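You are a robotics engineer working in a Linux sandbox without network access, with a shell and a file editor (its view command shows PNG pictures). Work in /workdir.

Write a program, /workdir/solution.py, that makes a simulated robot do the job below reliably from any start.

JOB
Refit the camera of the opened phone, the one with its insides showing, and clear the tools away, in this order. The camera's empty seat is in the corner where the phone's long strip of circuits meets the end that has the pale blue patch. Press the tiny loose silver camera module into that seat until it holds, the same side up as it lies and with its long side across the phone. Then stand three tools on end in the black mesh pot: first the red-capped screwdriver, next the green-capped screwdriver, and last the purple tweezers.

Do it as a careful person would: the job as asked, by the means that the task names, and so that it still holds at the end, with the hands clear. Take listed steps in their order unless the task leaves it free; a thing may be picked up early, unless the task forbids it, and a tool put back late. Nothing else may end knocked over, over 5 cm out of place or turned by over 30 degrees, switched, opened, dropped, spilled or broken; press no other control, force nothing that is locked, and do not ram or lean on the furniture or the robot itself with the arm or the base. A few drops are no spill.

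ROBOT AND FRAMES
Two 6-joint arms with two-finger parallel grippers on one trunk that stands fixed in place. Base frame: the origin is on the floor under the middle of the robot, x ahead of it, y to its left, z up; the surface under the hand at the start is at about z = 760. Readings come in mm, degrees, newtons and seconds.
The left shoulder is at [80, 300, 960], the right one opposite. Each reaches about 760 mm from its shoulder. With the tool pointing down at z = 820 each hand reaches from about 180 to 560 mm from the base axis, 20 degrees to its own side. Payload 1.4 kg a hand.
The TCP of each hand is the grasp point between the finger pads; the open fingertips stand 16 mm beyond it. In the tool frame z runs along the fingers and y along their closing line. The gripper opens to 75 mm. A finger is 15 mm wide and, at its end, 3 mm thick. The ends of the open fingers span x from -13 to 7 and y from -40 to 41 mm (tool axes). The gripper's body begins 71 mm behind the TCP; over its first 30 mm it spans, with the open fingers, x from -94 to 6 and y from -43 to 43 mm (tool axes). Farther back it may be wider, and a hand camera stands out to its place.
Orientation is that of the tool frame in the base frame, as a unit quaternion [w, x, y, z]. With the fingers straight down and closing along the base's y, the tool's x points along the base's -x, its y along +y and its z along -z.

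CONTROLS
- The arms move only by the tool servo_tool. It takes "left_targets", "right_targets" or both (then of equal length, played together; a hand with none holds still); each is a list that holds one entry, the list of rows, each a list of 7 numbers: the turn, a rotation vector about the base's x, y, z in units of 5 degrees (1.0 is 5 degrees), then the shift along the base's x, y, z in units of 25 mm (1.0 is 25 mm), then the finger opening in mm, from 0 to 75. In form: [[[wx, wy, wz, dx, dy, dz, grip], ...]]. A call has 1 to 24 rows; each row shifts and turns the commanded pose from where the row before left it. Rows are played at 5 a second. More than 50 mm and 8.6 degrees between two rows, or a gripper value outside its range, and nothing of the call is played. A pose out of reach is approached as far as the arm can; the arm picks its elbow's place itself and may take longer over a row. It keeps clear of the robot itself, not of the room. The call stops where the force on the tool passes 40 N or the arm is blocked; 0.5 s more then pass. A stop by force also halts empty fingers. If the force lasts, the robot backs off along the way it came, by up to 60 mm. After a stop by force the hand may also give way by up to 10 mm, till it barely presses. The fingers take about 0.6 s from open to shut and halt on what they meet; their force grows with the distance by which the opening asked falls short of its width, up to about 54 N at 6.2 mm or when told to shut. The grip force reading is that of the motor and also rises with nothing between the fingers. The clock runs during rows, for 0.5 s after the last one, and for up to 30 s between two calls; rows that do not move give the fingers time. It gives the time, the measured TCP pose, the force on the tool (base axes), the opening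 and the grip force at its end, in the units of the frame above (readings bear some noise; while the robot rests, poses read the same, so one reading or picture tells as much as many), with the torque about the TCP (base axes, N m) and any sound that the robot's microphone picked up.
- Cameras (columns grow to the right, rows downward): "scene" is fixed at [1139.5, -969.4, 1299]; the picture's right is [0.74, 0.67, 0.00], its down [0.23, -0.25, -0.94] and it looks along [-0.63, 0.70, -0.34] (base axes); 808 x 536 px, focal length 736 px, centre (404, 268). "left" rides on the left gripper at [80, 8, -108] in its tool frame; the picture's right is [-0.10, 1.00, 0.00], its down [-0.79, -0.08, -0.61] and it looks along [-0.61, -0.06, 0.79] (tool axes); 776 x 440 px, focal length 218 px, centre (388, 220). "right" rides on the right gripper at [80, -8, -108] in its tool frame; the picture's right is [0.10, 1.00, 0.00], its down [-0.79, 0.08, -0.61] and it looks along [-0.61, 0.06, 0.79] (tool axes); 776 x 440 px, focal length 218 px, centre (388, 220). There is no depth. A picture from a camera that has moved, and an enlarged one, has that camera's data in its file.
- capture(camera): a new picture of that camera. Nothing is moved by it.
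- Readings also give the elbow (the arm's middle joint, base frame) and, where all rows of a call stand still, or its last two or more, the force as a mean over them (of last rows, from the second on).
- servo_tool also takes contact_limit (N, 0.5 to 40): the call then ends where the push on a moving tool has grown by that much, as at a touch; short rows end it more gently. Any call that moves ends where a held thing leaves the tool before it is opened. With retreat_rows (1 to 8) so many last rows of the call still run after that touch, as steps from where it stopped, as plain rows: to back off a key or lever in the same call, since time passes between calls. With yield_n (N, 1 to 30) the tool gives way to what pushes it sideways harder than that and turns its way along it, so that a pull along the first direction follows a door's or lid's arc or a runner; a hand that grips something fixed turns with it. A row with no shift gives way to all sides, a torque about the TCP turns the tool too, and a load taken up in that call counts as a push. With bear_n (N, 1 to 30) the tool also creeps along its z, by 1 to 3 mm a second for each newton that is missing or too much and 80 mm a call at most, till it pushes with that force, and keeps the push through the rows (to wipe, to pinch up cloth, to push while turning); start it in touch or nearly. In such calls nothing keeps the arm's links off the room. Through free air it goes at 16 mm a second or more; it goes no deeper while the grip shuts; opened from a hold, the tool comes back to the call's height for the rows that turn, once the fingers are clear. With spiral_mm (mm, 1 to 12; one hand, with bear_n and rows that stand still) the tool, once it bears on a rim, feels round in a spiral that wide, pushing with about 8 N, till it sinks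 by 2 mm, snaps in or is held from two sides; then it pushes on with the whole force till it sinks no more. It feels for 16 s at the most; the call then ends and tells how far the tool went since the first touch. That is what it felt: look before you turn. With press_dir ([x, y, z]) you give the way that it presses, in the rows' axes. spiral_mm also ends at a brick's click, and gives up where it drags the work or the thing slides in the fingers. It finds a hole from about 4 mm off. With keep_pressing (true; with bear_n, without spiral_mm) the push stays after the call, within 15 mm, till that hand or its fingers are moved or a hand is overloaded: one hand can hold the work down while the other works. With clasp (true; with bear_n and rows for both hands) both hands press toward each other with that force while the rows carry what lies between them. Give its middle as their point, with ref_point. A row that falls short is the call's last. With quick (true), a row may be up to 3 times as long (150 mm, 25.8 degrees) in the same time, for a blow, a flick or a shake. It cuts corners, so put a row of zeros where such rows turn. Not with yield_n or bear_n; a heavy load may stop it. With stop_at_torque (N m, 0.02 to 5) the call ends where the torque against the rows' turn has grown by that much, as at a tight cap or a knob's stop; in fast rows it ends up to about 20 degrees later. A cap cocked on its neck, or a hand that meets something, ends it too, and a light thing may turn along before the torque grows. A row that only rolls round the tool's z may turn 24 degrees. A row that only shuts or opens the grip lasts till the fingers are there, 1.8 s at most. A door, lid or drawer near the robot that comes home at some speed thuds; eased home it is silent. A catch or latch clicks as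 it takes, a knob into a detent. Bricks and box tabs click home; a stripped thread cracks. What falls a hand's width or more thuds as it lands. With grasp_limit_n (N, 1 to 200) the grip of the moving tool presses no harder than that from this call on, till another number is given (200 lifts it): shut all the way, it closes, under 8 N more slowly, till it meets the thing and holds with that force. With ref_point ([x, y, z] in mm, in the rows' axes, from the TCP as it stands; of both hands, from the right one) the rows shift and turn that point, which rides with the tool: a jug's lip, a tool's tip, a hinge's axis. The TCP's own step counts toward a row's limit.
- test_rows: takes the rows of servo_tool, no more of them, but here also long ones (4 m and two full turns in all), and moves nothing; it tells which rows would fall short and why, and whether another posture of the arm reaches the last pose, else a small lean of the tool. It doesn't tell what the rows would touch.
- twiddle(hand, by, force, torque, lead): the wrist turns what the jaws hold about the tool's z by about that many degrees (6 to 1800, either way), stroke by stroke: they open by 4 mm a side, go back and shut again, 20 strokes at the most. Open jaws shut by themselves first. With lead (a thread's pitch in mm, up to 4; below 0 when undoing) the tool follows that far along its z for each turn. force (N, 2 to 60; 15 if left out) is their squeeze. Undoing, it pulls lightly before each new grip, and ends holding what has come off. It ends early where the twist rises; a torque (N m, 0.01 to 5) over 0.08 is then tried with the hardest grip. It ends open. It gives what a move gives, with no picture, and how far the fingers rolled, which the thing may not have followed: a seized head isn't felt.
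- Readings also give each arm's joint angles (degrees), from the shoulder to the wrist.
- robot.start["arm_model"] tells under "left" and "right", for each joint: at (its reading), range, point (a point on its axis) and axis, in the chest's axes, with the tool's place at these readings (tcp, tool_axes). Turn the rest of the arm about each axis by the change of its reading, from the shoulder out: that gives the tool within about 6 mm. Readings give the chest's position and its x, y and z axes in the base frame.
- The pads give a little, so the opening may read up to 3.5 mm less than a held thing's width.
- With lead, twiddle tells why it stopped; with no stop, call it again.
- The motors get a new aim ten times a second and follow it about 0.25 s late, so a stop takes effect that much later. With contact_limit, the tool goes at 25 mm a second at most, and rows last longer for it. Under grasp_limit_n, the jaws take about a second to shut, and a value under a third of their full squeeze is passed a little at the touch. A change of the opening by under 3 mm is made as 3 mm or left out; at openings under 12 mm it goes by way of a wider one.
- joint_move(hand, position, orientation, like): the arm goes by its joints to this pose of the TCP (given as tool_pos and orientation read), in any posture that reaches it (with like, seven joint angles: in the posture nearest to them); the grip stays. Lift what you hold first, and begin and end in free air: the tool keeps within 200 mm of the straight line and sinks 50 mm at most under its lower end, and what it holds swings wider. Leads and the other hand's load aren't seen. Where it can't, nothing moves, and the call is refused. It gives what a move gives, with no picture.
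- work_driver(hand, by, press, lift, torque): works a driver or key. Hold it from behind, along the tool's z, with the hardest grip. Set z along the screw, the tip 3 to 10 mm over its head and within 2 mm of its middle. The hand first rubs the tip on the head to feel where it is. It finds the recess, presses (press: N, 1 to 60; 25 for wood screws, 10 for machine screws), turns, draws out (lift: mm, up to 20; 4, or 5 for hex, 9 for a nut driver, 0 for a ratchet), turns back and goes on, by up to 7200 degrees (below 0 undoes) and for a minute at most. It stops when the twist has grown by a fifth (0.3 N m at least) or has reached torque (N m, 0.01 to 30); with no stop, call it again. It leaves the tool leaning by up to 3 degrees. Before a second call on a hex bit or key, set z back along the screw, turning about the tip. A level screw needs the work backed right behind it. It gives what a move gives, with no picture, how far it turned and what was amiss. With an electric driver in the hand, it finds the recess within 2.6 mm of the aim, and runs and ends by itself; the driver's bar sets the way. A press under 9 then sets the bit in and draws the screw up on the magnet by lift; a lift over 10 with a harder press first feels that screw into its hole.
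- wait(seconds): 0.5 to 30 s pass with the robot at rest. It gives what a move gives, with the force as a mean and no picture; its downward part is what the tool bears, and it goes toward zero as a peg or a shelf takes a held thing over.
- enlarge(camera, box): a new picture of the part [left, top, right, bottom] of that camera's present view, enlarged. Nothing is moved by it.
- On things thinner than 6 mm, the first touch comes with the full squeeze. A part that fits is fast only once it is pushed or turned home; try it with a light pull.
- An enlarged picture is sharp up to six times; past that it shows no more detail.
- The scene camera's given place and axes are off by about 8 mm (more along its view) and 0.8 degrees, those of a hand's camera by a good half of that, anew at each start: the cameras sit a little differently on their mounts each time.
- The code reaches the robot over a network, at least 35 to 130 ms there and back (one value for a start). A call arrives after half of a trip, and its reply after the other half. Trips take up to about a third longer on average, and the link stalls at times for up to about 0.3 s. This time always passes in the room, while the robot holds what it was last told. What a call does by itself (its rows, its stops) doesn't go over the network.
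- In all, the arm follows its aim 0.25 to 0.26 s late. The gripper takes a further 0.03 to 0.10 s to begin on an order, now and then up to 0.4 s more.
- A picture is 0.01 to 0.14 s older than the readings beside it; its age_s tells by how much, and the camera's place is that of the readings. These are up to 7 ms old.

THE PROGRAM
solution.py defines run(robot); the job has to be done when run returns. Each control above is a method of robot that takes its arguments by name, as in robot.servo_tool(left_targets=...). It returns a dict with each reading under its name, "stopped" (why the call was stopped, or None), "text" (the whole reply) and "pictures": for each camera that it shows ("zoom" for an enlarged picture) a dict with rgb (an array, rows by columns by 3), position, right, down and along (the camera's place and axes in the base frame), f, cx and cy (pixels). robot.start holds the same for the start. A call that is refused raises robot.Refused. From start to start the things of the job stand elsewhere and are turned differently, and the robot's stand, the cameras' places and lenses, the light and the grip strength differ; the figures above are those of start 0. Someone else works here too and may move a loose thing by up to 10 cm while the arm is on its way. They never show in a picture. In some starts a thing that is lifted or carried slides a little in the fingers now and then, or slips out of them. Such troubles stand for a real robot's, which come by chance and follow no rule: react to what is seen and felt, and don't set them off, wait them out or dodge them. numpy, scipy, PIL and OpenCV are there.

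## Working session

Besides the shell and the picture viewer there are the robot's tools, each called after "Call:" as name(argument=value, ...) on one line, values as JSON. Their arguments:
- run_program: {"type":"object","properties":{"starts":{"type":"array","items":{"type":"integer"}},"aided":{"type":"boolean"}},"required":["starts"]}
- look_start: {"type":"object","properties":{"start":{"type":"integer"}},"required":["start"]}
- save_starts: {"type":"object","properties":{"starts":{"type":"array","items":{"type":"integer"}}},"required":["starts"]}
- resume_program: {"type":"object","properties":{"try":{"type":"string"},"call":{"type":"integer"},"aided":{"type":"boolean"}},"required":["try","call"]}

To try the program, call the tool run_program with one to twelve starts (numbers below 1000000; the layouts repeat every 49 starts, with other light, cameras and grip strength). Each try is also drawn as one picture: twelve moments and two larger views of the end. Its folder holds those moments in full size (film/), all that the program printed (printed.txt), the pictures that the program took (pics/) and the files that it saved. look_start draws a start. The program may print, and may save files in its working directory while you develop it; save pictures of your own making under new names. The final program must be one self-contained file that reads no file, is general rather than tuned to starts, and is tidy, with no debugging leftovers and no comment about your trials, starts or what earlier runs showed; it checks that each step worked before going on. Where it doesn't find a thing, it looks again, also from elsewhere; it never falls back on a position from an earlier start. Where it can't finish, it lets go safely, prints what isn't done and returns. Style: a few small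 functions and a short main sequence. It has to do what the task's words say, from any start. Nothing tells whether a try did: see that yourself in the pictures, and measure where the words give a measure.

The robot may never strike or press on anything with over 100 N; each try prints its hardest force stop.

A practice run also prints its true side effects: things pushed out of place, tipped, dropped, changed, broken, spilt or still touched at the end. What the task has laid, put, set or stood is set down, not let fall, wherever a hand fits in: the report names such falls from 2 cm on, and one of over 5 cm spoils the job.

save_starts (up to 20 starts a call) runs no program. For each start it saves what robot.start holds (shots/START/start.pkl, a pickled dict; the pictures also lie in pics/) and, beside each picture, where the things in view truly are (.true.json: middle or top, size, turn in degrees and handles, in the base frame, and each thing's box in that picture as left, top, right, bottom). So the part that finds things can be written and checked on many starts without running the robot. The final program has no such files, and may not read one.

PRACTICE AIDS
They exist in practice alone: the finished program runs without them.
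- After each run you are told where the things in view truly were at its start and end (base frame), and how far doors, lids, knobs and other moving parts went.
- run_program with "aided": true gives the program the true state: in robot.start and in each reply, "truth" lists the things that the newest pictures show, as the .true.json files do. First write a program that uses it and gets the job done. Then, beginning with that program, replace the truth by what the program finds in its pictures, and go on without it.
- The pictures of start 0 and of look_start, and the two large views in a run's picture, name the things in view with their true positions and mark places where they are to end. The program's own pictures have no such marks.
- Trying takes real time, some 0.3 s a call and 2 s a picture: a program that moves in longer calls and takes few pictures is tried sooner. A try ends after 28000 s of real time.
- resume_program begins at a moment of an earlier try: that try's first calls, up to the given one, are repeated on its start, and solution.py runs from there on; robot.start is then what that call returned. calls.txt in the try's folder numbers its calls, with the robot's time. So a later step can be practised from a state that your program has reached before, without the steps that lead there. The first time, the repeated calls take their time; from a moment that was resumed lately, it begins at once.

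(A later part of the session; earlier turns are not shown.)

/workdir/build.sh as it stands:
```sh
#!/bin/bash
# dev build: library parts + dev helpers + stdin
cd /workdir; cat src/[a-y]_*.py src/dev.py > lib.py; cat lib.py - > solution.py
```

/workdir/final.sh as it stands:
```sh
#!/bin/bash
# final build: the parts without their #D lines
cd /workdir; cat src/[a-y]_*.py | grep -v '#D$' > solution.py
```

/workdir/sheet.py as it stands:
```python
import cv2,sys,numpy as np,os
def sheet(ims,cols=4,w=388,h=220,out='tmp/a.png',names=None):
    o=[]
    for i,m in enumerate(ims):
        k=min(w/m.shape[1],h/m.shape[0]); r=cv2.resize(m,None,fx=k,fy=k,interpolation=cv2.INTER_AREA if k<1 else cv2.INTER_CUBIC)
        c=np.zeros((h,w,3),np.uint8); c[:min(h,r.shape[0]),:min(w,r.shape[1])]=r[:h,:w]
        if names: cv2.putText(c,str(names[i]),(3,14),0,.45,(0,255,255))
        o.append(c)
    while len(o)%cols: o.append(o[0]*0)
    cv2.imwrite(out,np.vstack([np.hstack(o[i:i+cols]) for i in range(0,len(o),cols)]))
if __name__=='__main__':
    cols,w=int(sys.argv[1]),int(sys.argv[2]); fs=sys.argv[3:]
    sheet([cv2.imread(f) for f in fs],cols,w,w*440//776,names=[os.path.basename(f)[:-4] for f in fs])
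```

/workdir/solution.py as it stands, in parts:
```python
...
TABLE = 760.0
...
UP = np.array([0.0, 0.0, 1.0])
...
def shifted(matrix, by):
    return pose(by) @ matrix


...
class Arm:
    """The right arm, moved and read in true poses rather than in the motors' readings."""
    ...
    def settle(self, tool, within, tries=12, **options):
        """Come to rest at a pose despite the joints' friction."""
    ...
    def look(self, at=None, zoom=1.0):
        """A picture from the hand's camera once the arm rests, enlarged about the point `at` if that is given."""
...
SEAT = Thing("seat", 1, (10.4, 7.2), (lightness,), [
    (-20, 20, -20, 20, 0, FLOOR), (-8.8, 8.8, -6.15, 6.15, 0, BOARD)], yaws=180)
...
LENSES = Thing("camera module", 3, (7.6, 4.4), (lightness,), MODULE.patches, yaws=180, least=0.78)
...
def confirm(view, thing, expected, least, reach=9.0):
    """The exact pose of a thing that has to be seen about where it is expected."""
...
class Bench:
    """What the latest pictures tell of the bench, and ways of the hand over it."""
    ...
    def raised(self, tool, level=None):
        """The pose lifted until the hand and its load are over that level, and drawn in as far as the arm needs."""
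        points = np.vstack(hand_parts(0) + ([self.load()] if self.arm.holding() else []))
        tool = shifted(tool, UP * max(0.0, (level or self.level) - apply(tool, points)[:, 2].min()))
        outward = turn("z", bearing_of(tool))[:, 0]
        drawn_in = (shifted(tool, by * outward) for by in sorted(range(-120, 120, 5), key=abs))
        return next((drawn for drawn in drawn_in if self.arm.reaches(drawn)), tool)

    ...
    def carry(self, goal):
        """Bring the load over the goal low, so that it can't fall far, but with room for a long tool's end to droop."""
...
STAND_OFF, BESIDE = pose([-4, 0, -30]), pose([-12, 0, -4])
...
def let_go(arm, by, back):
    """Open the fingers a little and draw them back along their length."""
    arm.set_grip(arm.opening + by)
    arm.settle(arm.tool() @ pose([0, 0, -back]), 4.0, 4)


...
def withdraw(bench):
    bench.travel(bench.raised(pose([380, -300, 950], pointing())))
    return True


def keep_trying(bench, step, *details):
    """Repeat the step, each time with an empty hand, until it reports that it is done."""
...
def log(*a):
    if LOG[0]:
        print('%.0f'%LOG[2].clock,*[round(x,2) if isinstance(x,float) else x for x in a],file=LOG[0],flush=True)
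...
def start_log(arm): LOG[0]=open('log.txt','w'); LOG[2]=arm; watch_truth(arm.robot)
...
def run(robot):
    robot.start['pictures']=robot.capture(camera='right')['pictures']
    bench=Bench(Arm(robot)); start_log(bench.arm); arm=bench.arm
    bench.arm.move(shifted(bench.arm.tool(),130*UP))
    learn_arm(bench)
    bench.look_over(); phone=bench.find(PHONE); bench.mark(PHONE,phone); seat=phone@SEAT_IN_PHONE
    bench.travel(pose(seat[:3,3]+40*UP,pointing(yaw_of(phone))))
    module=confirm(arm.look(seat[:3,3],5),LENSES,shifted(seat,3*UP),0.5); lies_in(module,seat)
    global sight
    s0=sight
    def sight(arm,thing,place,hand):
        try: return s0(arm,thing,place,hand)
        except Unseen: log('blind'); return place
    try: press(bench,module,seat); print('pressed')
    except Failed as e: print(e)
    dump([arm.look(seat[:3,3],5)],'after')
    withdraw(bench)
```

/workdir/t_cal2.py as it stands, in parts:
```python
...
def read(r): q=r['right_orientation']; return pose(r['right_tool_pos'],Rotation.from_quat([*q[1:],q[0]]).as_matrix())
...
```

Call:
resume_program(try="067_start389", call=101)

```text
start 389: the program crashed; ended at 257 s after 69 calls; force stops 0; side effects: rear camera tipped; picture: runs/069_start389/film.png
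truly, at the start (base frame, mm): opened phone middle [283.0, -155.0, 763.0], turned 97.0 degrees; red-capped screwdriver middle [378.0, -267.0, 766.0], turned 87.0 degrees; pen pot middle [527.0, -158.0, 809.0], turned -126.0 degrees; green-capped screwdriver middle [382.0, -310.0, 766.0], turned 87.0 degrees; purple tweezers middle [503.0, -313.0, 766.0], turned 39.0 degrees; green swivel cap middle [443.0, -302.0, 770.0], turned to -2.9 degrees (shut 0.0, open 360.0); steel pry card middle [363.0, -310.0, 760.0], turned -138.0 degrees; red swivel cap middle [439.0, -259.0, 770.0], turned to -2.9 degrees (shut 0.0, open 360.0); steel tweezers leg middle [448.0, -329.0, 763.0], turned to -0.0 degrees (shut 0.0, open 1.0); steel tweezers middle [443.0, -325.0, 763.0], turned -154.0 degrees; purple tweezers leg middle [499.0, -313.0, 766.0], turned to -0.0 degrees (shut 0.0, open 1.0); heating plate switch middle [363.0, -418.0, 780.0], turned to -11.0 degrees (shut -11.0, open 11.0); tape roll middle [516.0, -370.0, 770.0], turned -160.0 degrees; camera module middle [440.0, -170.0, 761.0], turned -82.0 degrees; bubble wrap middle [532.0, -366.0, 761.0], its own corners [[483.0, -314.0, 761.0], [477.0, -410.0, 761.0], [581.0, -418.0, 761.0], [587.0, -322.0, 761.0]], 100% lying open; screen heating plate middle [461.0, -494.0, 771.0], turned -93.0 degrees
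truly, at the end (base frame, mm): opened phone middle [283.0, -155.0, 763.0], turned 97.0 degrees; red-capped screwdriver middle [378.0, -267.0, 766.0], turned 87.0 degrees; pen pot middle [527.0, -158.0, 809.0], turned -126.0 degrees; green-capped screwdriver middle [382.0, -310.0, 766.0], turned 87.0 degrees; purple tweezers middle [503.0, -313.0, 766.0], turned 39.0 degrees; camera module middle [275.0, -230.0, 766.0], turned -83.0 degrees; opened phone side key middle [250.0, -199.0, 764.0], slid to -0.0 (shut 0.0, open 1.0); steel pry card middle [363.0, -310.0, 760.0], turned -138.0 degrees; red swivel cap middle [439.0, -259.0, 770.0], turned to -2.9 degrees (shut 0.0, open 360.0); green swivel cap middle [443.0, -302.0, 770.0], turned to -2.9 degrees (shut 0.0, open 360.0); steel tweezers leg middle [448.0, -329.0, 763.0], turned to -0.0 degrees (shut 0.0, open 1.0); steel tweezers middle [443.0, -325.0, 763.0], turned -154.0 degrees; heating plate switch middle [363.0, -418.0, 780.0], turned to -11.0 degrees (shut -11.0, open 11.0); purple tweezers leg middle [499.0, -313.0, 766.0], turned to -0.0 degrees (shut 0.0, open 1.0); cracked black phone side key middle [442.0, -39.0, 764.0], slid to -0.0 (shut 0.0, open 1.0); white phone middle [406.0, 79.0, 765.0], turned -85.0 degrees
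truly, parts that move: green swivel cap turns from 0 (shut) to 360 (open) degrees: -2.9 at the start, -2.9 to -2.9 on the way, -2.9 at the end; red swivel cap turns from 0 (shut) to 360 (open) degrees: -2.9 at the start, -2.9 to -2.9 on the way, -2.9 at the end; steel tweezers leg turns from 0 (shut) to 1 (open) degrees: -0 at the start, -0 to -0 on the way, -0 at the end; purple tweezers leg turns from 0 (shut) to 1 (open) degrees: -0 at the start, -0 to -0 on the way, -0 at the end; heating plate switch turns from -11 (shut) to 11 (open) degrees: -11 at the start, -11 to -11 on the way, -11 at the end; opened phone side key slides from 0 (shut) to 1 (open) mm: -0 at the start, -0 to -0 on the way, -0 at the end; cracked black phone side key slides from 0 (shut) to 1 (open) mm: -0 at the start, -0 to -0 on the way, -0 at the end; white phone side key slides from 0 (shut) to 1 (open) mm: -0 at the start, -0 to -0 on the way, -0 at the end
Traceback (most recent call last):
  File "solution.py", line 1303, in run
    module=confirm(arm.look(seat[:3,3],5),LENSES,shifted(seat,3*UP),0.5); lies_in(module,seat)
  File "solution.py", line 570, in confirm
    raise Unseen(f"the {thing.name} is not where it should be")
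<run_path>.Unseen: the camera module is not where it should be
```

```bash
cd /workdir && tail -12 runs/069_start389/log.txt | cut -c1-200; ls runs/069_start389/pics | grep zoom.png; python sheet.py 1 800 $(ls runs/069_start389/pics/*zoom.png | tail -1)
```

```text
223 dump 1 survey
233    still moving [-0.01  0.1  -0.19  0.2   0.02  0.1 ]
246 dump 2 over
246 find pot [ 532.65 -160.84  766.  ] yaw 2.0 0.87
246    in pot red-capped screwdriver 0 
246    in pot green-capped screwdriver 0 
246    in pot pair of purple tweezers 0 
246 dump 3 scene
246 foot seen 1.0
246 find phone [ 287.85 -156.99  763.  ] yaw 96.5 0.72
257 confirm camera module [-1.2   2.37  0.  ] yaw 0.5 0.44
257 dump 4 confirm
123_zoom.png
201_zoom.png
```

View /workdir/tmp/a.png

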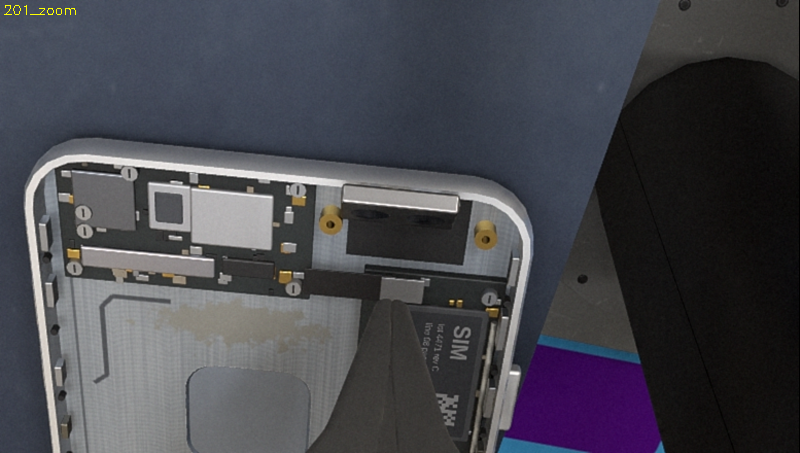

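```bash
cd /workdir && sed -i 's/pointing(yaw_of(phone))/pointing(yaw_of(phone)-180)/' tmp/res389.txt && ./build.sh < tmp/res389.txt
```

```text
(no output)
```

Call:
resume_program(try="067_start389", call=101)

```text
start 389: the program ran to its end; ended at 296 s after 92 calls; force stops 0; side effects: rear camera tipped; picture: runs/070_start389/film.png
truly, at the start (base frame, mm): opened phone middle [283.0, -155.0, 763.0], turned 97.0 degrees; red-capped screwdriver middle [378.0, -267.0, 766.0], turned 87.0 degrees; pen pot middle [527.0, -158.0, 809.0], turned -126.0 degrees; green-capped screwdriver middle [382.0, -310.0, 766.0], turned 87.0 degrees; purple tweezers middle [503.0, -313.0, 766.0], turned 39.0 degrees; green swivel cap middle [443.0, -302.0, 770.0], turned to -2.9 degrees (shut 0.0, open 360.0); steel pry card middle [363.0, -310.0, 760.0], turned -138.0 degrees; red swivel cap middle [439.0, -259.0, 770.0], turned to -2.9 degrees (shut 0.0, open 360.0); steel tweezers leg middle [448.0, -329.0, 763.0], turned to -0.0 degrees (shut 0.0, open 1.0); steel tweezers middle [443.0, -325.0, 763.0], turned -154.0 degrees; purple tweezers leg middle [499.0, -313.0, 766.0], turned to -0.0 degrees (shut 0.0, open 1.0); heating plate switch middle [363.0, -418.0, 780.0], turned to -11.0 degrees (shut -11.0, open 11.0); tape roll middle [516.0, -370.0, 770.0], turned -160.0 degrees; camera module middle [440.0, -170.0, 761.0], turned -82.0 degrees; bubble wrap middle [532.0, -366.0, 761.0], its own corners [[483.0, -314.0, 761.0], [477.0, -410.0, 761.0], [581.0, -418.0, 761.0], [587.0, -322.0, 761.0]], 100% lying open; screen heating plate middle [461.0, -494.0, 771.0], turned -93.0 degrees
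truly, at the end (base frame, mm): opened phone middle [283.0, -157.0, 763.0], turned 97.0 degrees; red-capped screwdriver middle [378.0, -267.0, 766.0], turned 87.0 degrees; pen pot middle [527.0, -158.0, 809.0], turned -126.0 degrees; green-capped screwdriver middle [382.0, -310.0, 766.0], turned 87.0 degrees; purple tweezers middle [503.0, -313.0, 766.0], turned 39.0 degrees; green swivel cap middle [443.0, -302.0, 770.0], turned to -2.9 degrees (shut 0.0, open 360.0); steel pry card middle [363.0, -310.0, 760.0], turned -138.0 degrees; red swivel cap middle [439.0, -259.0, 770.0], turned to -2.9 degrees (shut 0.0, open 360.0); steel tweezers leg middle [448.0, -329.0, 763.0], turned to -0.0 degrees (shut 0.0, open 1.0); steel tweezers middle [443.0, -325.0, 763.0], turned -154.0 degrees; heating plate switch middle [363.0, -418.0, 780.0], turned to -11.0 degrees (shut -11.0, open 11.0); purple tweezers leg middle [499.0, -313.0, 766.0], turned to -0.0 degrees (shut 0.0, open 1.0); camera module middle [275.0, -230.0, 766.0], turned -14.0 degrees; tape roll middle [516.0, -370.0, 770.0], turned -160.0 degrees; opened phone side key middle [251.0, -202.0, 764.0], slid to -0.0 (shut 0.0, open 1.0); white phone middle [406.0, 79.0, 765.0], turned -85.0 degrees
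truly, parts that move: green swivel cap turns from 0 (shut) to 360 (open) degrees: -2.9 at the start, -2.9 to -2.9 on the way, -2.9 at the end; red swivel cap turns from 0 (shut) to 360 (open) degrees: -2.9 at the start, -2.9 to -2.9 on the way, -2.9 at the end; steel tweezers leg turns from 0 (shut) to 1 (open) degrees: -0 at the start, -0 to -0 on the way, -0 at the end; purple tweezers leg turns from 0 (shut) to 1 (open) degrees: -0 at the start, -0 to -0 on the way, -0 at the end; heating plate switch turns from -11 (shut) to 11 (open) degrees: -11 at the start, -11 to -11 on the way, -11 at the end; opened phone side key slides from 0 (shut) to 1 (open) mm: -0 at the start, -0 to -0 on the way, -0 at the end; cracked black phone side key slides from 0 (shut) to 1 (open) mm: -0 at the start, -0 to -0 on the way, -0 at the end; white phone side key slides from 0 (shut) to 1 (open) mm: -0 at the start, -0 to -0 on the way, -0 at the end
the camera module has not snapped in
```

```bash
cd /workdir && tail -42 runs/070_start389/log.txt | grep -v "  settle" | cut -c1-170; python sheet.py 2 700 $(ls runs/070_start389/pics/*zoom.png | tail -3)
```

```text
222 dump 1 survey
243 dump 2 over
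243 find pot [ 530.25 -163.26  766.  ] yaw 0.7 0.88
243    in pot red-capped screwdriver 0 
243    in pot green-capped screwdriver 0 
243    in pot pair of purple tweezers 0 
243 dump 3 scene
243 foot seen 1.0
243 find phone [ 288.   -159.03  763.  ] yaw 96.5 0.74
253 confirm camera module [-2.08  3.03  0.  ] yaw -0.1 0.99
253 dump 4 confirm
253 module in seat [-2.08  3.03  3.  ] yaw -0.1
253 press [ 279.34 -232.03  782.  ] yaw -173.5
264 confirm camera module [-0.28  1.3   0.  ] yaw -0.3 0.58
264 dump 5 confirm
264 blind
266    step [-0.65  0.99 10.32] [-0.6, -1.0, 2.6]
266    step [-1.87 -0.01  6.29] [-1.1, -0.2, 1.7]
267    step [-1.75 -0.01  2.32] [-5.0, -0.7, 0.9]
269    bear 3 tip [ 280.28 -231.17  762.26] yaw -173.87 [-1.4, 0.5, 1.4] []
269 touch [ 1.2   0.93 -3.74]
272    bear 10 tip [ 281.13 -230.58  758.08] yaw -173.88 [-3.1, 0.4, 13.6] []
274    bear 18 tip [ 281.08 -230.59  757.71] yaw -173.89 [-2.5, -0.4, 21.0] []
277    bear 30 tip [ 280.26 -230.85  756.15] yaw -173.88 [-2.1, -1.5, 29.3] []
280    bear 1 tip [ 281.03 -230.38  758.31] yaw -173.97 [3.6, 1.8, 5.7] []
280    steer [-2.41  2.78] 0.1
281    bear 1 tip [ 280.86 -230.24  758.32] yaw -173.95 [3.4, 0.6, 5.6] []
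281    steer [-2.19  2.67] 0.08
282    bear 1 tip [ 280.89 -230.19  758.27] yaw -174.12 [3.8, 0.9, 6.2] []
282    steer [-2.16  2.56] 0.24
284    bear 1 tip [ 280.62 -230.03  758.21] yaw -174.01 [1.1, -1.2, 5.7] []
284    steer [-1.75  2.34] 0.13
285    bear 1 tip [ 280.55 -229.69  758.32] yaw -173.79 [3.1, -1.2, 4.6] []
285    steer [-1.64  1.88] -0.09
286    bear 1 tip [ 280.47 -229.5   758.38] yaw -173.8 [2.7, -1.8, 5.7] []
286    steer [-1.46  1.57] -0.09
287    bear 1 tip [ 280.04 -228.64  758.3 ] yaw -173.68 [2.7, -2.4, 7.0] []
287    steer [-0.97  0.64] -0.19
291 dump 6 after
```

View /workdir/tmp/a.png

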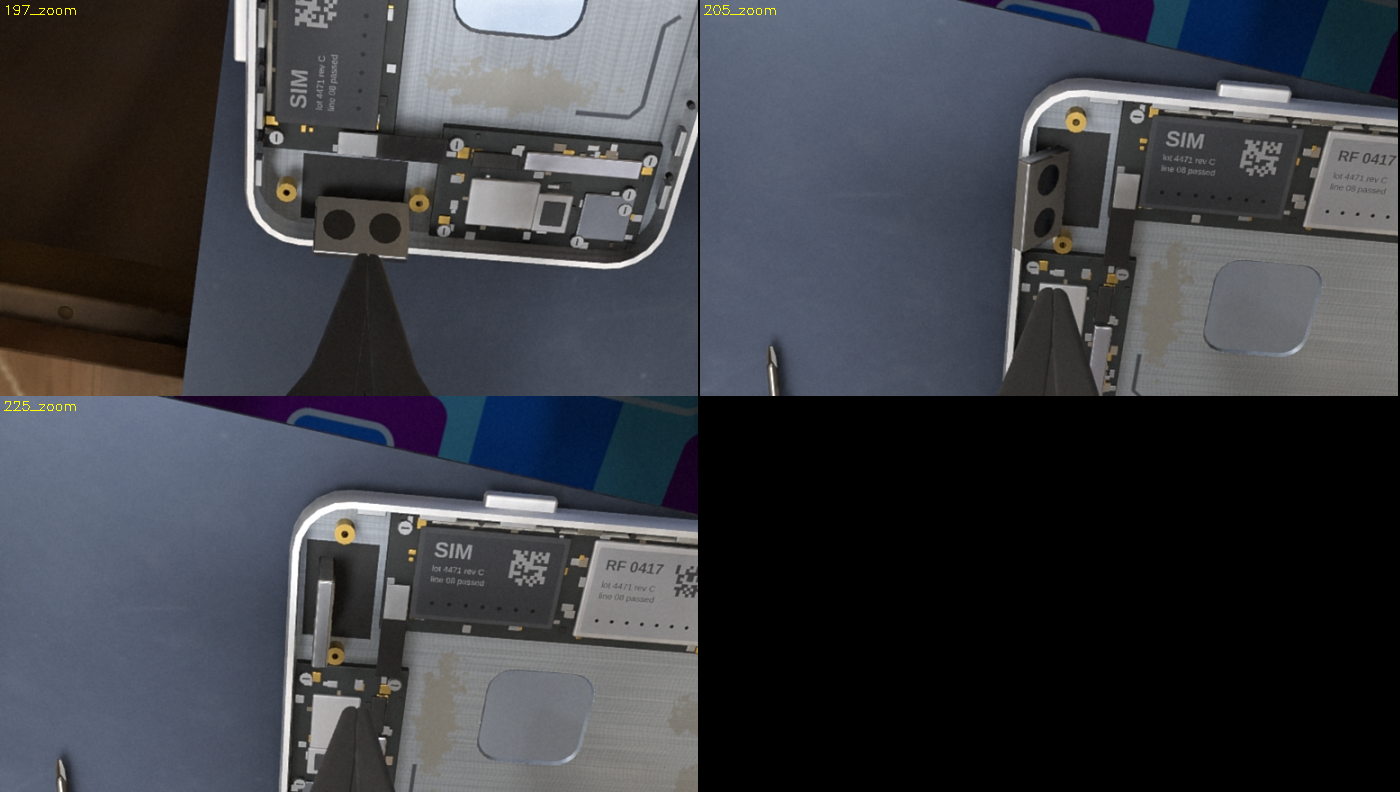

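```bash
cd /workdir; cat tmp/sab5.txt; echo ------; cat tmp/sab2.txt; echo -----; cat lg.sh; cat show.py | head -30
```

```text
def flip(bench):
    bench.look_over(); phone=bench.find(PHONE); bench.mark(PHONE,phone)
    side,module,flat=find_module(bench,phone)
    if side is BACK: return True
    turn_over(bench,module); log('FLIPPED'); return True
RNG=[None]
def one_round(bench):
    bench.look_over(); phone=bench.find(PHONE); bench.mark(PHONE,phone)
    side,module,flat=find_module(bench,phone)
    rel=np.linalg.inv(phone)@module; inside=abs(rel[0,3])<80 and abs(rel[1,3])<40
    log('FOUND',side is BACK,fmt(rel),inside); bench.mark(BACK,module)
    if inside:
        grip,spot=plan_laying(bench,BACK,module,first_grips(bench,BACK,module,False),partial(tipping_cost,bench))
        pick(bench,module,grip); lay(bench,spot); log('RECOVERED'); return True
    for _ in range(50):
        r=RNG[0]; want=pose([r.uniform(-64,-10),r.uniform(-26,26),0],turn('z',r.uniform(0,360)))
        goal=phone@want; goal[2,3]=TABLE+17
        c=cheapest(bench,[(grip_cost(bench,module,g)+hand_cost(bench,goal,g)+turning_cost(g,module,goal),g) for g in grips_of(BACK) if 0<=g.pitch<=20])
        if c and c[0]<15: break
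    pick(bench,module,c[1]); bench.carry(goal@bench.hold.tool); bench.arm.settle(goal@bench.hold.tool,2.0,4)
    let_go(bench.arm,10,30); bench.arm.stopped_at=goal; bench.arm.look(goal[:3,3],3); log('RELEASED',fmt(want)); return False
def run(robot):
    bench = Bench(Arm(robot)); start_log(bench.arm)
    keep_trying(bench,learn_arm); RNG[0]=np.random.default_rng(int(abs(bench.arm.errors[0])*1e4)); keep_trying(bench,flip)
    for _ in range(9):
        try:
            if bench.arm.holding(): put_down(bench)
            one_round(bench)
        except Failed as e: log('TROUBLE',e)
    withdraw(bench)
------
RNG=np.random.default_rng(5)
def drop_in_seat(bench, goal):
    arm, over_seat = bench.arm, UP * (goal[2, 3] - TABLE - SEAT.height)
    beside = bench.raised(goal @ bench.hold.tool @ BESIDE, TABLE + 15)
    bench.carry(beside)
    arm.settle(beside, 2.5, 4)
    view = arm.look(goal[:3, 3], 4)
    seat = confirm(view, SEAT, shifted(goal, -over_seat), 0.6, 6.0)
    module = confirm(view, LENSES, arm.tool() @ np.linalg.inv(bench.hold.tool), 0.6)
    off=pose([RNG.choice([-1,1])*RNG.uniform(4,6),RNG.uniform(-1.5,1.5),0],turn('z',RNG.uniform(-6,6))); log('OFFSET',fmt(off))
    tool = shifted(seat@off, over_seat) @ np.linalg.inv(module) @ arm.tool()
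    arm.settle(shifted(tool, 6 * UP), 1.5, 4)
    arm.settle(tool, 0.5, 20)
    let_go(arm, 6, 36)
    raise Failed('practice offset')
def run(robot):
    bench = Bench(Arm(robot)); start_log(bench.arm); RNG.random(int(robot.start['pictures']['right']['rgb'].sum()%97))
    keep_trying(bench,learn_arm); print(keep_trying(bench,refit_camera)); withdraw(bench)
-----
#!/bin/bash
# lg.sh RUN [from to] : compact log
grep -v -e "still moving" -e " plan " -e "in pot.* 0 $" -e "settle" -e "dump.*\(check\|gate\|held\|above\)" runs/$1*/log.txt | sed -e 's/np.float64//g; s/  */ /g; s/stopped in row \([0-9]*\) (right hand): the force on the tool changed[^[]*/CONTACT r\1 /; s/\[.stopped[^]]*\]//; s/-capped screwdriver//; s/; the commanded pose is now the measured one//' | awk -v a=${2:-0} -v b=${3:-99999} '$1>=a && $1<=b' | cut -c1-200
import sys,glob,pickle,os,cv2
from sheet import sheet
# python show.py COLS W RUN:n1,n2.k,tag ...   (dump numbers, optional .index)
cols,w=int(sys.argv[1]),int(sys.argv[2]); ims=[];names=[]
for arg in sys.argv[3:]:
  r,_,ns=arg.partition(':'); run=glob.glob('runs/%s*'%r)[0]
  for a in ns.split(','):
    n,_,k=a.partition('.')
    fs=glob.glob('%s/v%03d_*.pkl'%(run,int(n))) if n.isdigit() else sorted(glob.glob('%s/v*_%s.pkl'%(run,n)))
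    for f in fs:
        V=pickle.load(open(f,'rb'))['views']
        for i,v in enumerate(V):
            if k=='' or int(k)==i: ims.append(v['rgb'][...,::-1].copy()); names.append(run.split('start')[-1]+' '+os.path.basename(f)[:-4])
sheet(ims,cols,w,w*440//776,names=names)
```

```bash
cd /workdir && diff -r src tmp/src_v15; ls runs | tail -4
cat > tmp/sab6.txt <<'E'
_drop=drop_in_seat; _n=[0]
def drop_in_seat(bench, goal):
    _n[0]+=1
    if _n[0]>1: return _drop(bench,goal)
    arm, over_seat = bench.arm, UP * (goal[2, 3] - TABLE - SEAT.height)
    beside = bench.raised(goal @ bench.hold.tool @ BESIDE, TABLE + 15)
    bench.carry(beside)
    arm.settle(beside, 2.5, 4)
    view = arm.look(goal[:3, 3], 4)
    seat = confirm(view, SEAT, shifted(goal, -over_seat), 0.6, 6.0)
    module = confirm(view, LENSES, arm.tool() @ np.linalg.inv(bench.hold.tool), 0.6, 3.0)
    out=-bench.bare_phone[1][:3,0]*6.5; log('OFFSET',out)
    tool = shifted(seat, over_seat+out) @ np.linalg.inv(module) @ arm.tool()
    arm.settle(shifted(tool, 6 * UP), 1.5, 4)
    arm.settle(tool, 0.5, 20)
    let_go(arm, 6, 36)
    return seat
def run(robot):
    bench = Bench(Arm(robot)); start_log(bench.arm)
    keep_trying(bench,learn_arm); print(keep_trying(bench,refit_camera)); withdraw(bench)
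E
./build.sh < tmp/sab6.txt && python -c "import ast;ast.parse(open('solution.py').read())" && echo built
```

```text
diff -r src/d_find.py tmp/src_v15/d_find.py
134,136c134
<     centre, yaw = expected[:3, 3], yaw_of(expected)
<     guesses = pose(centre, turn("z", yaw)), search([view], thing, centre, reach, [yaw])
<     place, score = max((refine([view], thing, guess) for guess in guesses), key=lambda found: found[1])
---
>     place, score = refine([view], thing, search([view], thing, expected[:3, 3], reach, [yaw_of(expected)]))
139c137
<     if score < least or np.linalg.norm(place[:3, 3] - centre) > 1.5 * reach:
---
>     if score < least or np.linalg.norm((place - expected)[:3, 3]) > 1.5 * reach:
diff -r src/e_bench.py tmp/src_v15/e_bench.py
244,249d243
< def straddles(bench, place, grip):
<     """Whether one finger would come down in the phone and one outside it, so that they would clamp its wall."""
<     tips = [(0, side * (grip.opening / 2 + 1.5), 16) for side in (-1, 1)]
<     return np.not_equal(*bench.height_at(apply(place @ grip.tool, tips)) % CLUTTER > 1)
< 
< 
255c249
<     return hand_cost(bench, place, grip) + grip.cost + landing + 100 * straddles(bench, place, grip)
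---
>     return hand_cost(bench, place, grip) + grip.cost + landing
diff -r src/f_job.py tmp/src_v15/f_job.py
167c167
<     module = confirm(view, LENSES, arm.tool() @ np.linalg.inv(bench.hold.tool), 0.6, 3.0)
---
>     module = confirm(view, LENSES, arm.tool() @ np.linalg.inv(bench.hold.tool), 0.6)
067_start396
068_start389
069_start389
070_start389
built
```

Call:
run_program(starts=[389,3,46,220])

```text
start 389: the program ran to its end; ended at 1192 s after 749 calls; force stops 0; side effects: rear camera tipped; picture: runs/071_start389/film.png
truly, at the start (base frame, mm): opened phone middle [283.0, -155.0, 763.0], turned 97.0 degrees; red-capped screwdriver middle [378.0, -267.0, 766.0], turned 87.0 degrees; pen pot middle [527.0, -158.0, 809.0], turned -126.0 degrees; green-capped screwdriver middle [382.0, -310.0, 766.0], turned 87.0 degrees; purple tweezers middle [503.0, -313.0, 766.0], turned 39.0 degrees; green swivel cap middle [443.0, -302.0, 770.0], turned to -2.9 degrees (shut 0.0, open 360.0); steel pry card middle [363.0, -310.0, 760.0], turned -138.0 degrees; red swivel cap middle [439.0, -259.0, 770.0], turned to -2.9 degrees (shut 0.0, open 360.0); steel tweezers leg middle [448.0, -329.0, 763.0], turned to -0.0 degrees (shut 0.0, open 1.0); steel tweezers middle [443.0, -325.0, 763.0], turned -154.0 degrees; purple tweezers leg middle [499.0, -313.0, 766.0], turned to -0.0 degrees (shut 0.0, open 1.0); heating plate switch middle [363.0, -418.0, 780.0], turned to -11.0 degrees (shut -11.0, open 11.0); tape roll middle [516.0, -370.0, 770.0], turned -160.0 degrees; camera module middle [440.0, -170.0, 761.0], turned -82.0 degrees; bubble wrap middle [532.0, -366.0, 761.0], its own corners [[483.0, -314.0, 761.0], [477.0, -410.0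, 761.0], [581.0, -418.0, 761.0], [587.0, -322.0, 761.0]], 100% lying open; screen heating plate middle [461.0, -494.0, 771.0], turned -93.0 degrees
truly, at the end (base frame, mm): opened phone middle [284.0, -149.0, 763.0], turned 97.0 degrees; red-capped screwdriver middle [378.0, -267.0, 766.0], turned 87.0 degrees; pen pot middle [527.0, -158.0, 809.0], turned -126.0 degrees; green-capped screwdriver middle [382.0, -310.0, 766.0], turned 87.0 degrees; purple tweezers middle [503.0, -313.0, 766.0], turned 39.0 degrees; steel pry card middle [363.0, -310.0, 760.0], turned -138.0 degrees; green swivel cap middle [443.0, -302.0, 770.0], turned to -2.9 degrees (shut 0.0, open 360.0); red swivel cap middle [439.0, -259.0, 770.0], turned to -2.9 degrees (shut 0.0, open 360.0); steel tweezers leg middle [448.0, -329.0, 763.0], turned to -0.0 degrees (shut 0.0, open 1.0); steel tweezers middle [443.0, -325.0, 763.0], turned -154.0 degrees; heating plate switch middle [363.0, -418.0, 780.0], turned to -11.0 degrees (shut -11.0, open 11.0); purple tweezers leg middle [499.0, -313.0, 766.0], turned to -0.0 degrees (shut 0.0, open 1.0); camera module middle [273.0, -218.0, 763.0], turned 97.0 degrees; tape roll middle [516.0, -370.0, 770.0], turned -160.0 degrees; opened phone side key middle [251.0, -194.0, 764.0], slid to -0.0 (shut 0.0, open 1.0); white phone middle [406.0, 79.0, 765.0], turned -85.0 degrees
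truly, parts that move: green swivel cap turns from 0 (shut) to 360 (open) degrees: -2.9 at the start, -2.9 to -2.9 on the way, -2.9 at the end; red swivel cap turns from 0 (shut) to 360 (open) degrees: -2.9 at the start, -2.9 to -2.9 on the way, -2.9 at the end; steel tweezers leg turns from 0 (shut) to 1 (open) degrees: -0 at the start, -0 to -0 on the way, -0 at the end; purple tweezers leg turns from 0 (shut) to 1 (open) degrees: -0 at the start, -0 to -0 on the way, -0 at the end; heating plate switch turns from -11 (shut) to 11 (open) degrees: -11 at the start, -11 to -11 on the way, -11 at the end; heating plate dial turns from 0 (shut) to 240 (open) degrees: 0 at the start, 0 to 0 on the way, 0 at the end; opened phone side key slides from 0 (shut) to 1 (open) mm: -0 at the start, -0 to -0 on the way, -0 at the end; cracked black phone side key slides from 0 (shut) to 1 (open) mm: -0 at the start, -0 to -0 on the way, -0 at the end
Trying again: the camera module is not where it should be
Trying again: the fingers missed the camera module
Trying again: the fingers missed the camera module
Trying again: the fingers missed the camera module
Trying again: the fingers missed the camera module
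Trying again: the fingers missed the camera module
Trying again: the fingers missed the camera module
Trying again: the fingers missed the camera module
Trying again: the fingers missed the camera module
Trying again: the fingers missed the camera module
Trying again: the fingers missed the camera module
Trying again: the fingers missed the camera module
Trying again: the fingers missed the camera module
Trying again: the fingers missed the camera module
False

start 3: the program ran to its end; ended at 835 s after 555 calls; force stops 0; side effects: rear camera tipped; picture: runs/071_start3/film.png
truly, at the start (base frame, mm): opened phone middle [477.0, -140.0, 763.0], turned 21.0 degrees; red-capped screwdriver middle [528.0, -267.0, 766.0], turned 87.0 degrees; pen pot middle [666.0, -122.0, 809.0], turned 70.0 degrees; green-capped screwdriver middle [532.0, -310.0, 766.0], turned 87.0 degrees; purple tweezers middle [653.0, -313.0, 766.0], turned 39.0 degrees; steel pry card middle [513.0, -310.0, 760.0], turned -138.0 degrees; heating plate switch middle [513.0, -418.0, 780.0], turned to -11.0 degrees (shut -11.0, open 11.0); opened phone side key middle [426.0, -119.0, 764.0], slid to -0.0 (shut 0.0, open 1.0); green swivel cap middle [593.0, -302.0, 770.0], turned to -2.9 degrees (shut 0.0, open 360.0); red swivel cap middle [589.0, -259.0, 770.0], turned to -2.9 degrees (shut 0.0, open 360.0); steel tweezers leg middle [598.0, -329.0, 763.0], turned to -0.0 degrees (shut 0.0, open 1.0); steel tweezers middle [593.0, -325.0, 763.0], turned -154.0 degrees; camera module middle [590.0, -170.0, 761.0], turned -82.0 degrees; purple tweezers leg middle [649.0, -313.0, 766.0], turned to -0.0 degrees (shut 0.0, open 1.0); heating plate dial middle [514.0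, -541.0, 788.0], turned to 0.0 degrees (shut 0.0, open 240.0); used phone battery middle [450.0, -555.0, 762.0], turned -94.0 degrees
truly, at the end (base frame, mm): opened phone middle [477.0, -140.0, 763.0], turned 21.0 degrees; red-capped screwdriver middle [528.0, -267.0, 766.0], turned 87.0 degrees; pen pot middle [666.0, -122.0, 809.0], turned 70.0 degrees; green-capped screwdriver middle [532.0, -310.0, 766.0], turned 87.0 degrees; purple tweezers middle [653.0, -313.0, 766.0], turned 39.0 degrees; steel pry card middle [513.0, -310.0, 760.0], turned -138.0 degrees; heating plate switch middle [513.0, -418.0, 780.0], turned to -11.0 degrees (shut -11.0, open 11.0); camera module middle [402.0, -149.0, 766.0], turned -159.0 degrees; opened phone side key middle [426.0, -119.0, 764.0], slid to -0.0 (shut 0.0, open 1.0); green swivel cap middle [593.0, -302.0, 770.0], turned to -2.9 degrees (shut 0.0, open 360.0); red swivel cap middle [589.0, -259.0, 770.0], turned to -2.9 degrees (shut 0.0, open 360.0); steel tweezers leg middle [598.0, -329.0, 763.0], turned to -0.0 degrees (shut 0.0, open 1.0); steel tweezers middle [593.0, -325.0, 763.0], turned -154.0 degrees; white phone middle [556.0, 79.0, 765.0], turned -85.0 degrees; yellowed phone case middle [556.0, 79.0, 765.0], turned -85.0 degrees; heating plate dial middle [514.0, -541.0, 788.0], turned to 0.0 degrees (shut 0.0, open 240.0)
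truly, parts that move: heating plate switch turns from -11 (shut) to 11 (open) degrees: -11 at the start, -11 to -11 on the way, -11 at the end; opened phone side key slides from 0 (shut) to 1 (open) mm: -0 at the start, -0 to -0 on the way, -0 at the end; green swivel cap turns from 0 (shut) to 360 (open) degrees: -2.9 at the start, -2.9 to -2.9 on the way, -2.9 at the end; red swivel cap turns from 0 (shut) to 360 (open) degrees: -2.9 at the start, -2.9 to -2.9 on the way, -2.9 at the end; steel tweezers leg turns from 0 (shut) to 1 (open) degrees: -0 at the start, -0 to -0 on the way, -0 at the end; purple tweezers leg turns from 0 (shut) to 1 (open) degrees: -0 at the start, -0 to -0 on the way, -0 at the end; heating plate dial turns from 0 (shut) to 240 (open) degrees: 0 at the start, 0 to 0 on the way, 0 at the end; white phone side key slides from 0 (shut) to 1 (open) mm: -0 at the start, -0 to -0 on the way, -0 at the end
Trying again: a pose is out of reach
Trying again: the camera module has missed its seat
Trying again: the camera module is not to be seen
Trying again: the camera module is not to be seen
Trying again: the camera module is not to be seen
Trying again: the camera module is not to be seen
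Trying again: the camera module is not to be seen
Trying again: the camera module is not to be seen
Trying again: the camera module is not to be seen
Trying again: the camera module is not to be seen
Trying again: the camera module is not to be seen
Trying again: the camera module is not to be seen
Trying again: the camera module is not to be seen
False

start 46: the program ran to its end; ended at 339 s after 247 calls; force stops 0; side effects: none; picture: runs/071_start46/film.png
truly, at the start (base frame, mm): opened phone middle [283.0, -155.0, 763.0], turned 97.0 degrees; red-capped screwdriver middle [378.0, -267.0, 766.0], turned 87.0 degrees; pen pot middle [527.0, -158.0, 809.0], turned -126.0 degrees; green-capped screwdriver middle [382.0, -310.0, 766.0], turned 87.0 degrees; purple tweezers middle [503.0, -313.0, 766.0], turned 39.0 degrees; green swivel cap middle [443.0, -302.0, 770.0], turned to -2.9 degrees (shut 0.0, open 360.0); steel pry card middle [363.0, -310.0, 760.0], turned -138.0 degrees; red swivel cap middle [439.0, -259.0, 770.0], turned to -2.9 degrees (shut 0.0, open 360.0); steel tweezers leg middle [448.0, -329.0, 763.0], turned to -0.0 degrees (shut 0.0, open 1.0); steel tweezers middle [443.0, -325.0, 763.0], turned -154.0 degrees; purple tweezers leg middle [499.0, -313.0, 766.0], turned to -0.0 degrees (shut 0.0, open 1.0); heating plate switch middle [363.0, -418.0, 780.0], turned to -11.0 degrees (shut -11.0, open 11.0); tape roll middle [516.0, -370.0, 770.0], turned -160.0 degrees; camera module middle [440.0, -170.0, 761.0], turned -82.0 degrees; bubble wrap middle [532.0, -366.0, 761.0], its own corners [[483.0, -314.0, 761.0], [477.0, -410.0, 761.0], [581.0, -418.0, 761.0], [587.0, -322.0, 761.0]], 100% lying open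; screen heating plate middle [461.0, -494.0, 771.0], turned -93.0 degrees
truly, at the end (base frame, mm): opened phone middle [283.0, -155.0, 763.0], turned 97.0 degrees; red-capped screwdriver middle [378.0, -267.0, 766.0], turned 87.0 degrees; pen pot middle [527.0, -158.0, 809.0], turned -126.0 degrees; green-capped screwdriver middle [382.0, -310.0, 766.0], turned 87.0 degrees; purple tweezers middle [503.0, -313.0, 766.0], turned 39.0 degrees; steel pry card middle [363.0, -310.0, 760.0], turned -138.0 degrees; green swivel cap middle [443.0, -302.0, 770.0], turned to -2.9 degrees (shut 0.0, open 360.0); red swivel cap middle [439.0, -259.0, 770.0], turned to -3.0 degrees (shut 0.0, open 360.0); steel tweezers leg middle [448.0, -329.0, 763.0], turned to -0.0 degrees (shut 0.0, open 1.0); steel tweezers middle [443.0, -325.0, 763.0], turned -154.0 degrees; heating plate switch middle [363.0, -418.0, 780.0], turned to -11.0 degrees (shut -11.0, open 11.0); purple tweezers leg middle [499.0, -313.0, 766.0], turned to -0.0 degrees (shut 0.0, open 1.0); camera module middle [273.0, -225.0, 763.0], turned -82.0 degrees; tape roll middle [516.0, -370.0, 770.0], turned -160.0 degrees; opened phone side key middle [250.0, -199.0, 764.0], slid to -0.0 (shut 0.0, open 1.0); white phone middle [406.0, 79.0, 765.0], turned -85.0 degrees
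truly, parts that move: green swivel cap turns from 0 (shut) to 360 (open) degrees: -2.9 at the start, -2.9 to -2.9 on the way, -2.9 at the end; red swivel cap turns from 0 (shut) to 360 (open) degrees: -2.9 at the start, -3 to -2.9 on the way, -3 at the end; steel tweezers leg turns from 0 (shut) to 1 (open) degrees: -0 at the start, -0 to -0 on the way, -0 at the end; purple tweezers leg turns from 0 (shut) to 1 (open) degrees: -0 at the start, -0 to -0 on the way, -0 at the end; heating plate switch turns from -11 (shut) to 11 (open) degrees: -11 at the start, -11 to -11 on the way, -11 at the end; heating plate dial turns from 0 (shut) to 240 (open) degrees: 0 at the start, 0 to 0 on the way, 0 at the end; opened phone side key slides from 0 (shut) to 1 (open) mm: -0 at the start, -0 to -0 on the way, -0 at the end; cracked black phone side key slides from 0 (shut) to 1 (open) mm: -0 at the start, -0 to -0 on the way, -0 at the end
Trying again: the camera module is not where it should be
True

start 220: the program ran to its end; ended at 817 s after 549 calls; force stops 0; side effects: none; picture: runs/071_start220/film.png
truly, at the start (base frame, mm): opened phone middle [308.0, -159.0, 763.0], turned 81.0 degrees; red-capped screwdriver middle [378.0, -267.0, 766.0], turned 87.0 degrees; pen pot middle [549.0, -168.0, 809.0], turned -143.0 degrees; green-capped screwdriver middle [382.0, -310.0, 766.0], turned 87.0 degrees; purple tweezers middle [503.0, -313.0, 766.0], turned 39.0 degrees; green swivel cap middle [443.0, -302.0, 770.0], turned to -2.9 degrees (shut 0.0, open 360.0); red swivel cap middle [439.0, -259.0, 770.0], turned to -2.9 degrees (shut 0.0, open 360.0); steel pry card middle [363.0, -310.0, 760.0], turned -138.0 degrees; steel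 tweezers leg middle [448.0, -329.0, 763.0], turned to -0.0 degrees (shut 0.0, open 1.0); steel tweezers middle [443.0, -325.0, 763.0], turned -154.0 degrees; purple tweezers leg middle [499.0, -313.0, 766.0], turned to -0.0 degrees (shut 0.0, open 1.0); heating plate switch middle [363.0, -418.0, 780.0], turned to -11.0 degrees (shut -11.0, open 11.0); tape roll middle [516.0, -370.0, 770.0], turned -160.0 degrees; camera module middle [440.0, -170.0, 761.0], turned -82.0 degrees; bubble wrap middle [532.0, -366.0, 761.0], its own corners [[483.0, -314.0, 761.0], [477.0, -410.0, 761.0], [581.0, -418.0, 761.0], [587.0, -322.0, 761.0]], 100% lying open; screen heating plate middle [461.0, -494.0, 771.0], turned -93.0 degrees
truly, at the end (base frame, mm): opened phone middle [307.0, -159.0, 763.0], turned 81.0 degrees; red-capped screwdriver middle [378.0, -267.0, 766.0], turned 87.0 degrees; pen pot middle [549.0, -168.0, 809.0], turned -143.0 degrees; green-capped screwdriver middle [382.0, -310.0, 766.0], turned 87.0 degrees; purple tweezers middle [503.0, -313.0, 766.0], turned 39.0 degrees; green swivel cap middle [443.0, -302.0, 770.0], turned to -2.9 degrees (shut 0.0, open 360.0); steel pry card middle [363.0, -310.0, 760.0], turned -138.0 degrees; red swivel cap middle [439.0, -259.0, 770.0], turned to -3.0 degrees (shut 0.0, open 360.0); steel tweezers leg middle [448.0, -329.0, 763.0], turned to -0.0 degrees (shut 0.0, open 1.0); steel tweezers middle [443.0, -325.0, 763.0], turned -154.0 degrees; heating plate switch middle [363.0, -418.0, 780.0], turned to -11.0 degrees (shut -11.0, open 11.0); purple tweezers leg middle [499.0, -313.0, 766.0], turned to -0.0 degrees (shut 0.0, open 1.0); tape roll middle [516.0, -370.0, 770.0], turned -160.0 degrees; camera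 module middle [278.0, -223.0, 763.0], turned 81.0 degrees; bubble wrap middle [532.0, -366.0, 761.0], its own corners [[483.0, -314.0, 761.0], [477.0, -410.0, 761.0], [581.0, -418.0, 761.0], [587.0, -322.0, 761.0]], 100% lying open; white phone middle [406.0, 79.0, 765.0], turned -85.0 degrees
truly, parts that move: green swivel cap turns from 0 (shut) to 360 (open) degrees: -2.9 at the start, -2.9 to -2.9 on the way, -2.9 at the end; red swivel cap turns from 0 (shut) to 360 (open) degrees: -2.9 at the start, -3 to -2.9 on the way, -3 at the end; steel tweezers leg turns from 0 (shut) to 1 (open) degrees: -0 at the start, -0 to -0 on the way, -0 at the end; purple tweezers leg turns from 0 (shut) to 1 (open) degrees: -0 at the start, -0 to -0 on the way, -0 at the end; heating plate switch turns from -11 (shut) to 11 (open) degrees: -11 at the start, -11 to -11 on the way, -11 at the end; heating plate dial turns from 0 (shut) to 240 (open) degrees: 0 at the start, 0 to 0 on the way, 0 at the end; opened phone side key slides from 0 (shut) to 1 (open) mm: -0 at the start, -0 to -0 on the way, -0 at the end; cracked black phone side key slides from 0 (shut) to 1 (open) mm: -0 at the start, -0 to -0 on the way, -0 at the end
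Trying again: the camera module is not where it should be
Trying again: the camera module is not to be seen
Trying again: stopped in row 5 (right hand): the held thing left the tool
Trying again: stopped in row 2 (right hand): the held thing left the tool
True
```

```bash
cd /workdir; for s in 389 3; do echo "== $s"; ./lg.sh 071_start$s/ 120 420 | grep -v -e "   step" -e "   leg" -e "foot seen" -e "pot bared" -e "dump.*scene" -e "find pot" -e "   bear" | head -48 | cut -c1-150; done
```

```text
== 389
== 3grep: runs/071_start389/*/log.txt: No such file or directory
grep: runs/071_start3/*/log.txt: No such file or directory
```

```bash
cd /workdir && for s in 389 3; do echo "== $s"; ./lg.sh 071_start$s 120 420 | grep -v -e " step " -e " leg " -e "foot seen" -e "pot bared" -e "dump.*scene" -e "find pot" -e " bear " | head -50 | cut -c1-150; done; ls -d runs/071*
```

```text
== 389
128 confirm seat [-0.98 0.14 0. ] yaw 0.0 0.89
128 dump 7 confirm
128 confirm camera module [ 0.15 -0.41 -0. ] yaw 0.0 0.71
128 dump 8 confirm
128 OFFSET [ 0.75 -6.46 -0. ]
139 confirm camera module [ 2.09 -4.79 0. ] yaw -0.4 0.54
139 dump 9 confirm
139 TROUBLE the camera module is not where it should be [] [ 275.44 -245.86 820.13] yaw 96.1 22.1
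166 dump 10 over
166 find phone [ 287.01 -157.94 763. ] yaw 96.6 0.7
166 find module [ 412.33 -346.92 763. ] yaw 16.5 0.46
174 dump 12 seek
174 seek module False [ 238.61 -187.15 765. ] yaw 146.0 0.63 0.0
174 seek module True [ 342.01 -241.87 765. ] yaw 127.6 0.46 0.074074075
180 dump 13 seek
180 seek module False [ 379.37 -307.07 765. ] yaw 8.4 0.6 0.0
180 seek module True [ 392.84 -290.41 765. ] yaw 132.9 0.7 0.0
187 dump 14 seek
187 seek module False [ 315.69 -210.34 765. ] yaw 6.4 0.61 3.8111112
187 seek module True [ 261.38 -100.41 765. ] yaw 112.5 0.69 4.5
195 dump 15 seek
195 seek module False [ 497.98 -186.79 765. ] yaw 127.1 0.57 0.0
195 seek module True [ 399.85 -118.67 765. ] yaw 102.0 0.39 0.0
195 new in phone 151 [-67. 19. 0.]
195 turn over [ 0. 5.19 14.1 ] yaw -90.0 (6, 10, 16, 24) at [ 385. -210. 763.] yaw 3.9
213 confirm camera module [-0.03 -0.28 0. ] yaw 2.6 0.37
213 dump 17 confirm
222 touch [-0.56 -0.6 3.13]
225 shut [ 4.88 1.29 -0.43] 0.0
227 TROUBLE the fingers missed the camera module [] [ 278.7 -226.55 802.33] yaw 95.1 12.0
253 dump 18 over
253 find phone [ 286.75 -158.32 763. ] yaw 96.6 0.68
253 find module [ 408.62 -347.66 763. ] yaw 16.9 0.47
263 dump 20 seek
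263 seek module False [ 236.69 -233.91 765. ] yaw 84.3 0.57 0.0
263 seek module True [ 275.48 -227.07 765. ] yaw 6.4 0.8 1.5
271 dump 21 seek
271 seek module False [ 373. -309.23 765. ] yaw 11.7 0.58 0.0
271 seek module True [ 393.1 -288.48 765. ] yaw 132.4 0.71 0.0
278 dump 22 seek
278 seek module False [257.77 -89.29 765. ] yaw 6.0 0.55 5.1666665
278 seek module True [ 260.3 -100.03 765. ] yaw 94.9 0.68 4.5
282 dump 23 seek
282 seek module False [ 242.23 -188.76 765. ] yaw 148.5 0.56 0.17777778
282 seek module True [ 341.18 -243.55 765. ] yaw 167.1 0.46 0.0
282 new in phone 164 [-67. 19. 0.]
282 turn over [-0. -6. 13.] yaw 90.0 (-6, 0, 16, 24) at [ 385. -210. 763.] yaw 8.0
295 confirm camera module [-0.18 0.56 0. ] yaw -1.1 0.36
295 dump 25 confirm
303 touch [-0.99 0.92 4.49]
== 3
runs/071_start220
runs/071_start3
runs/071_start389
runs/071_start46
```

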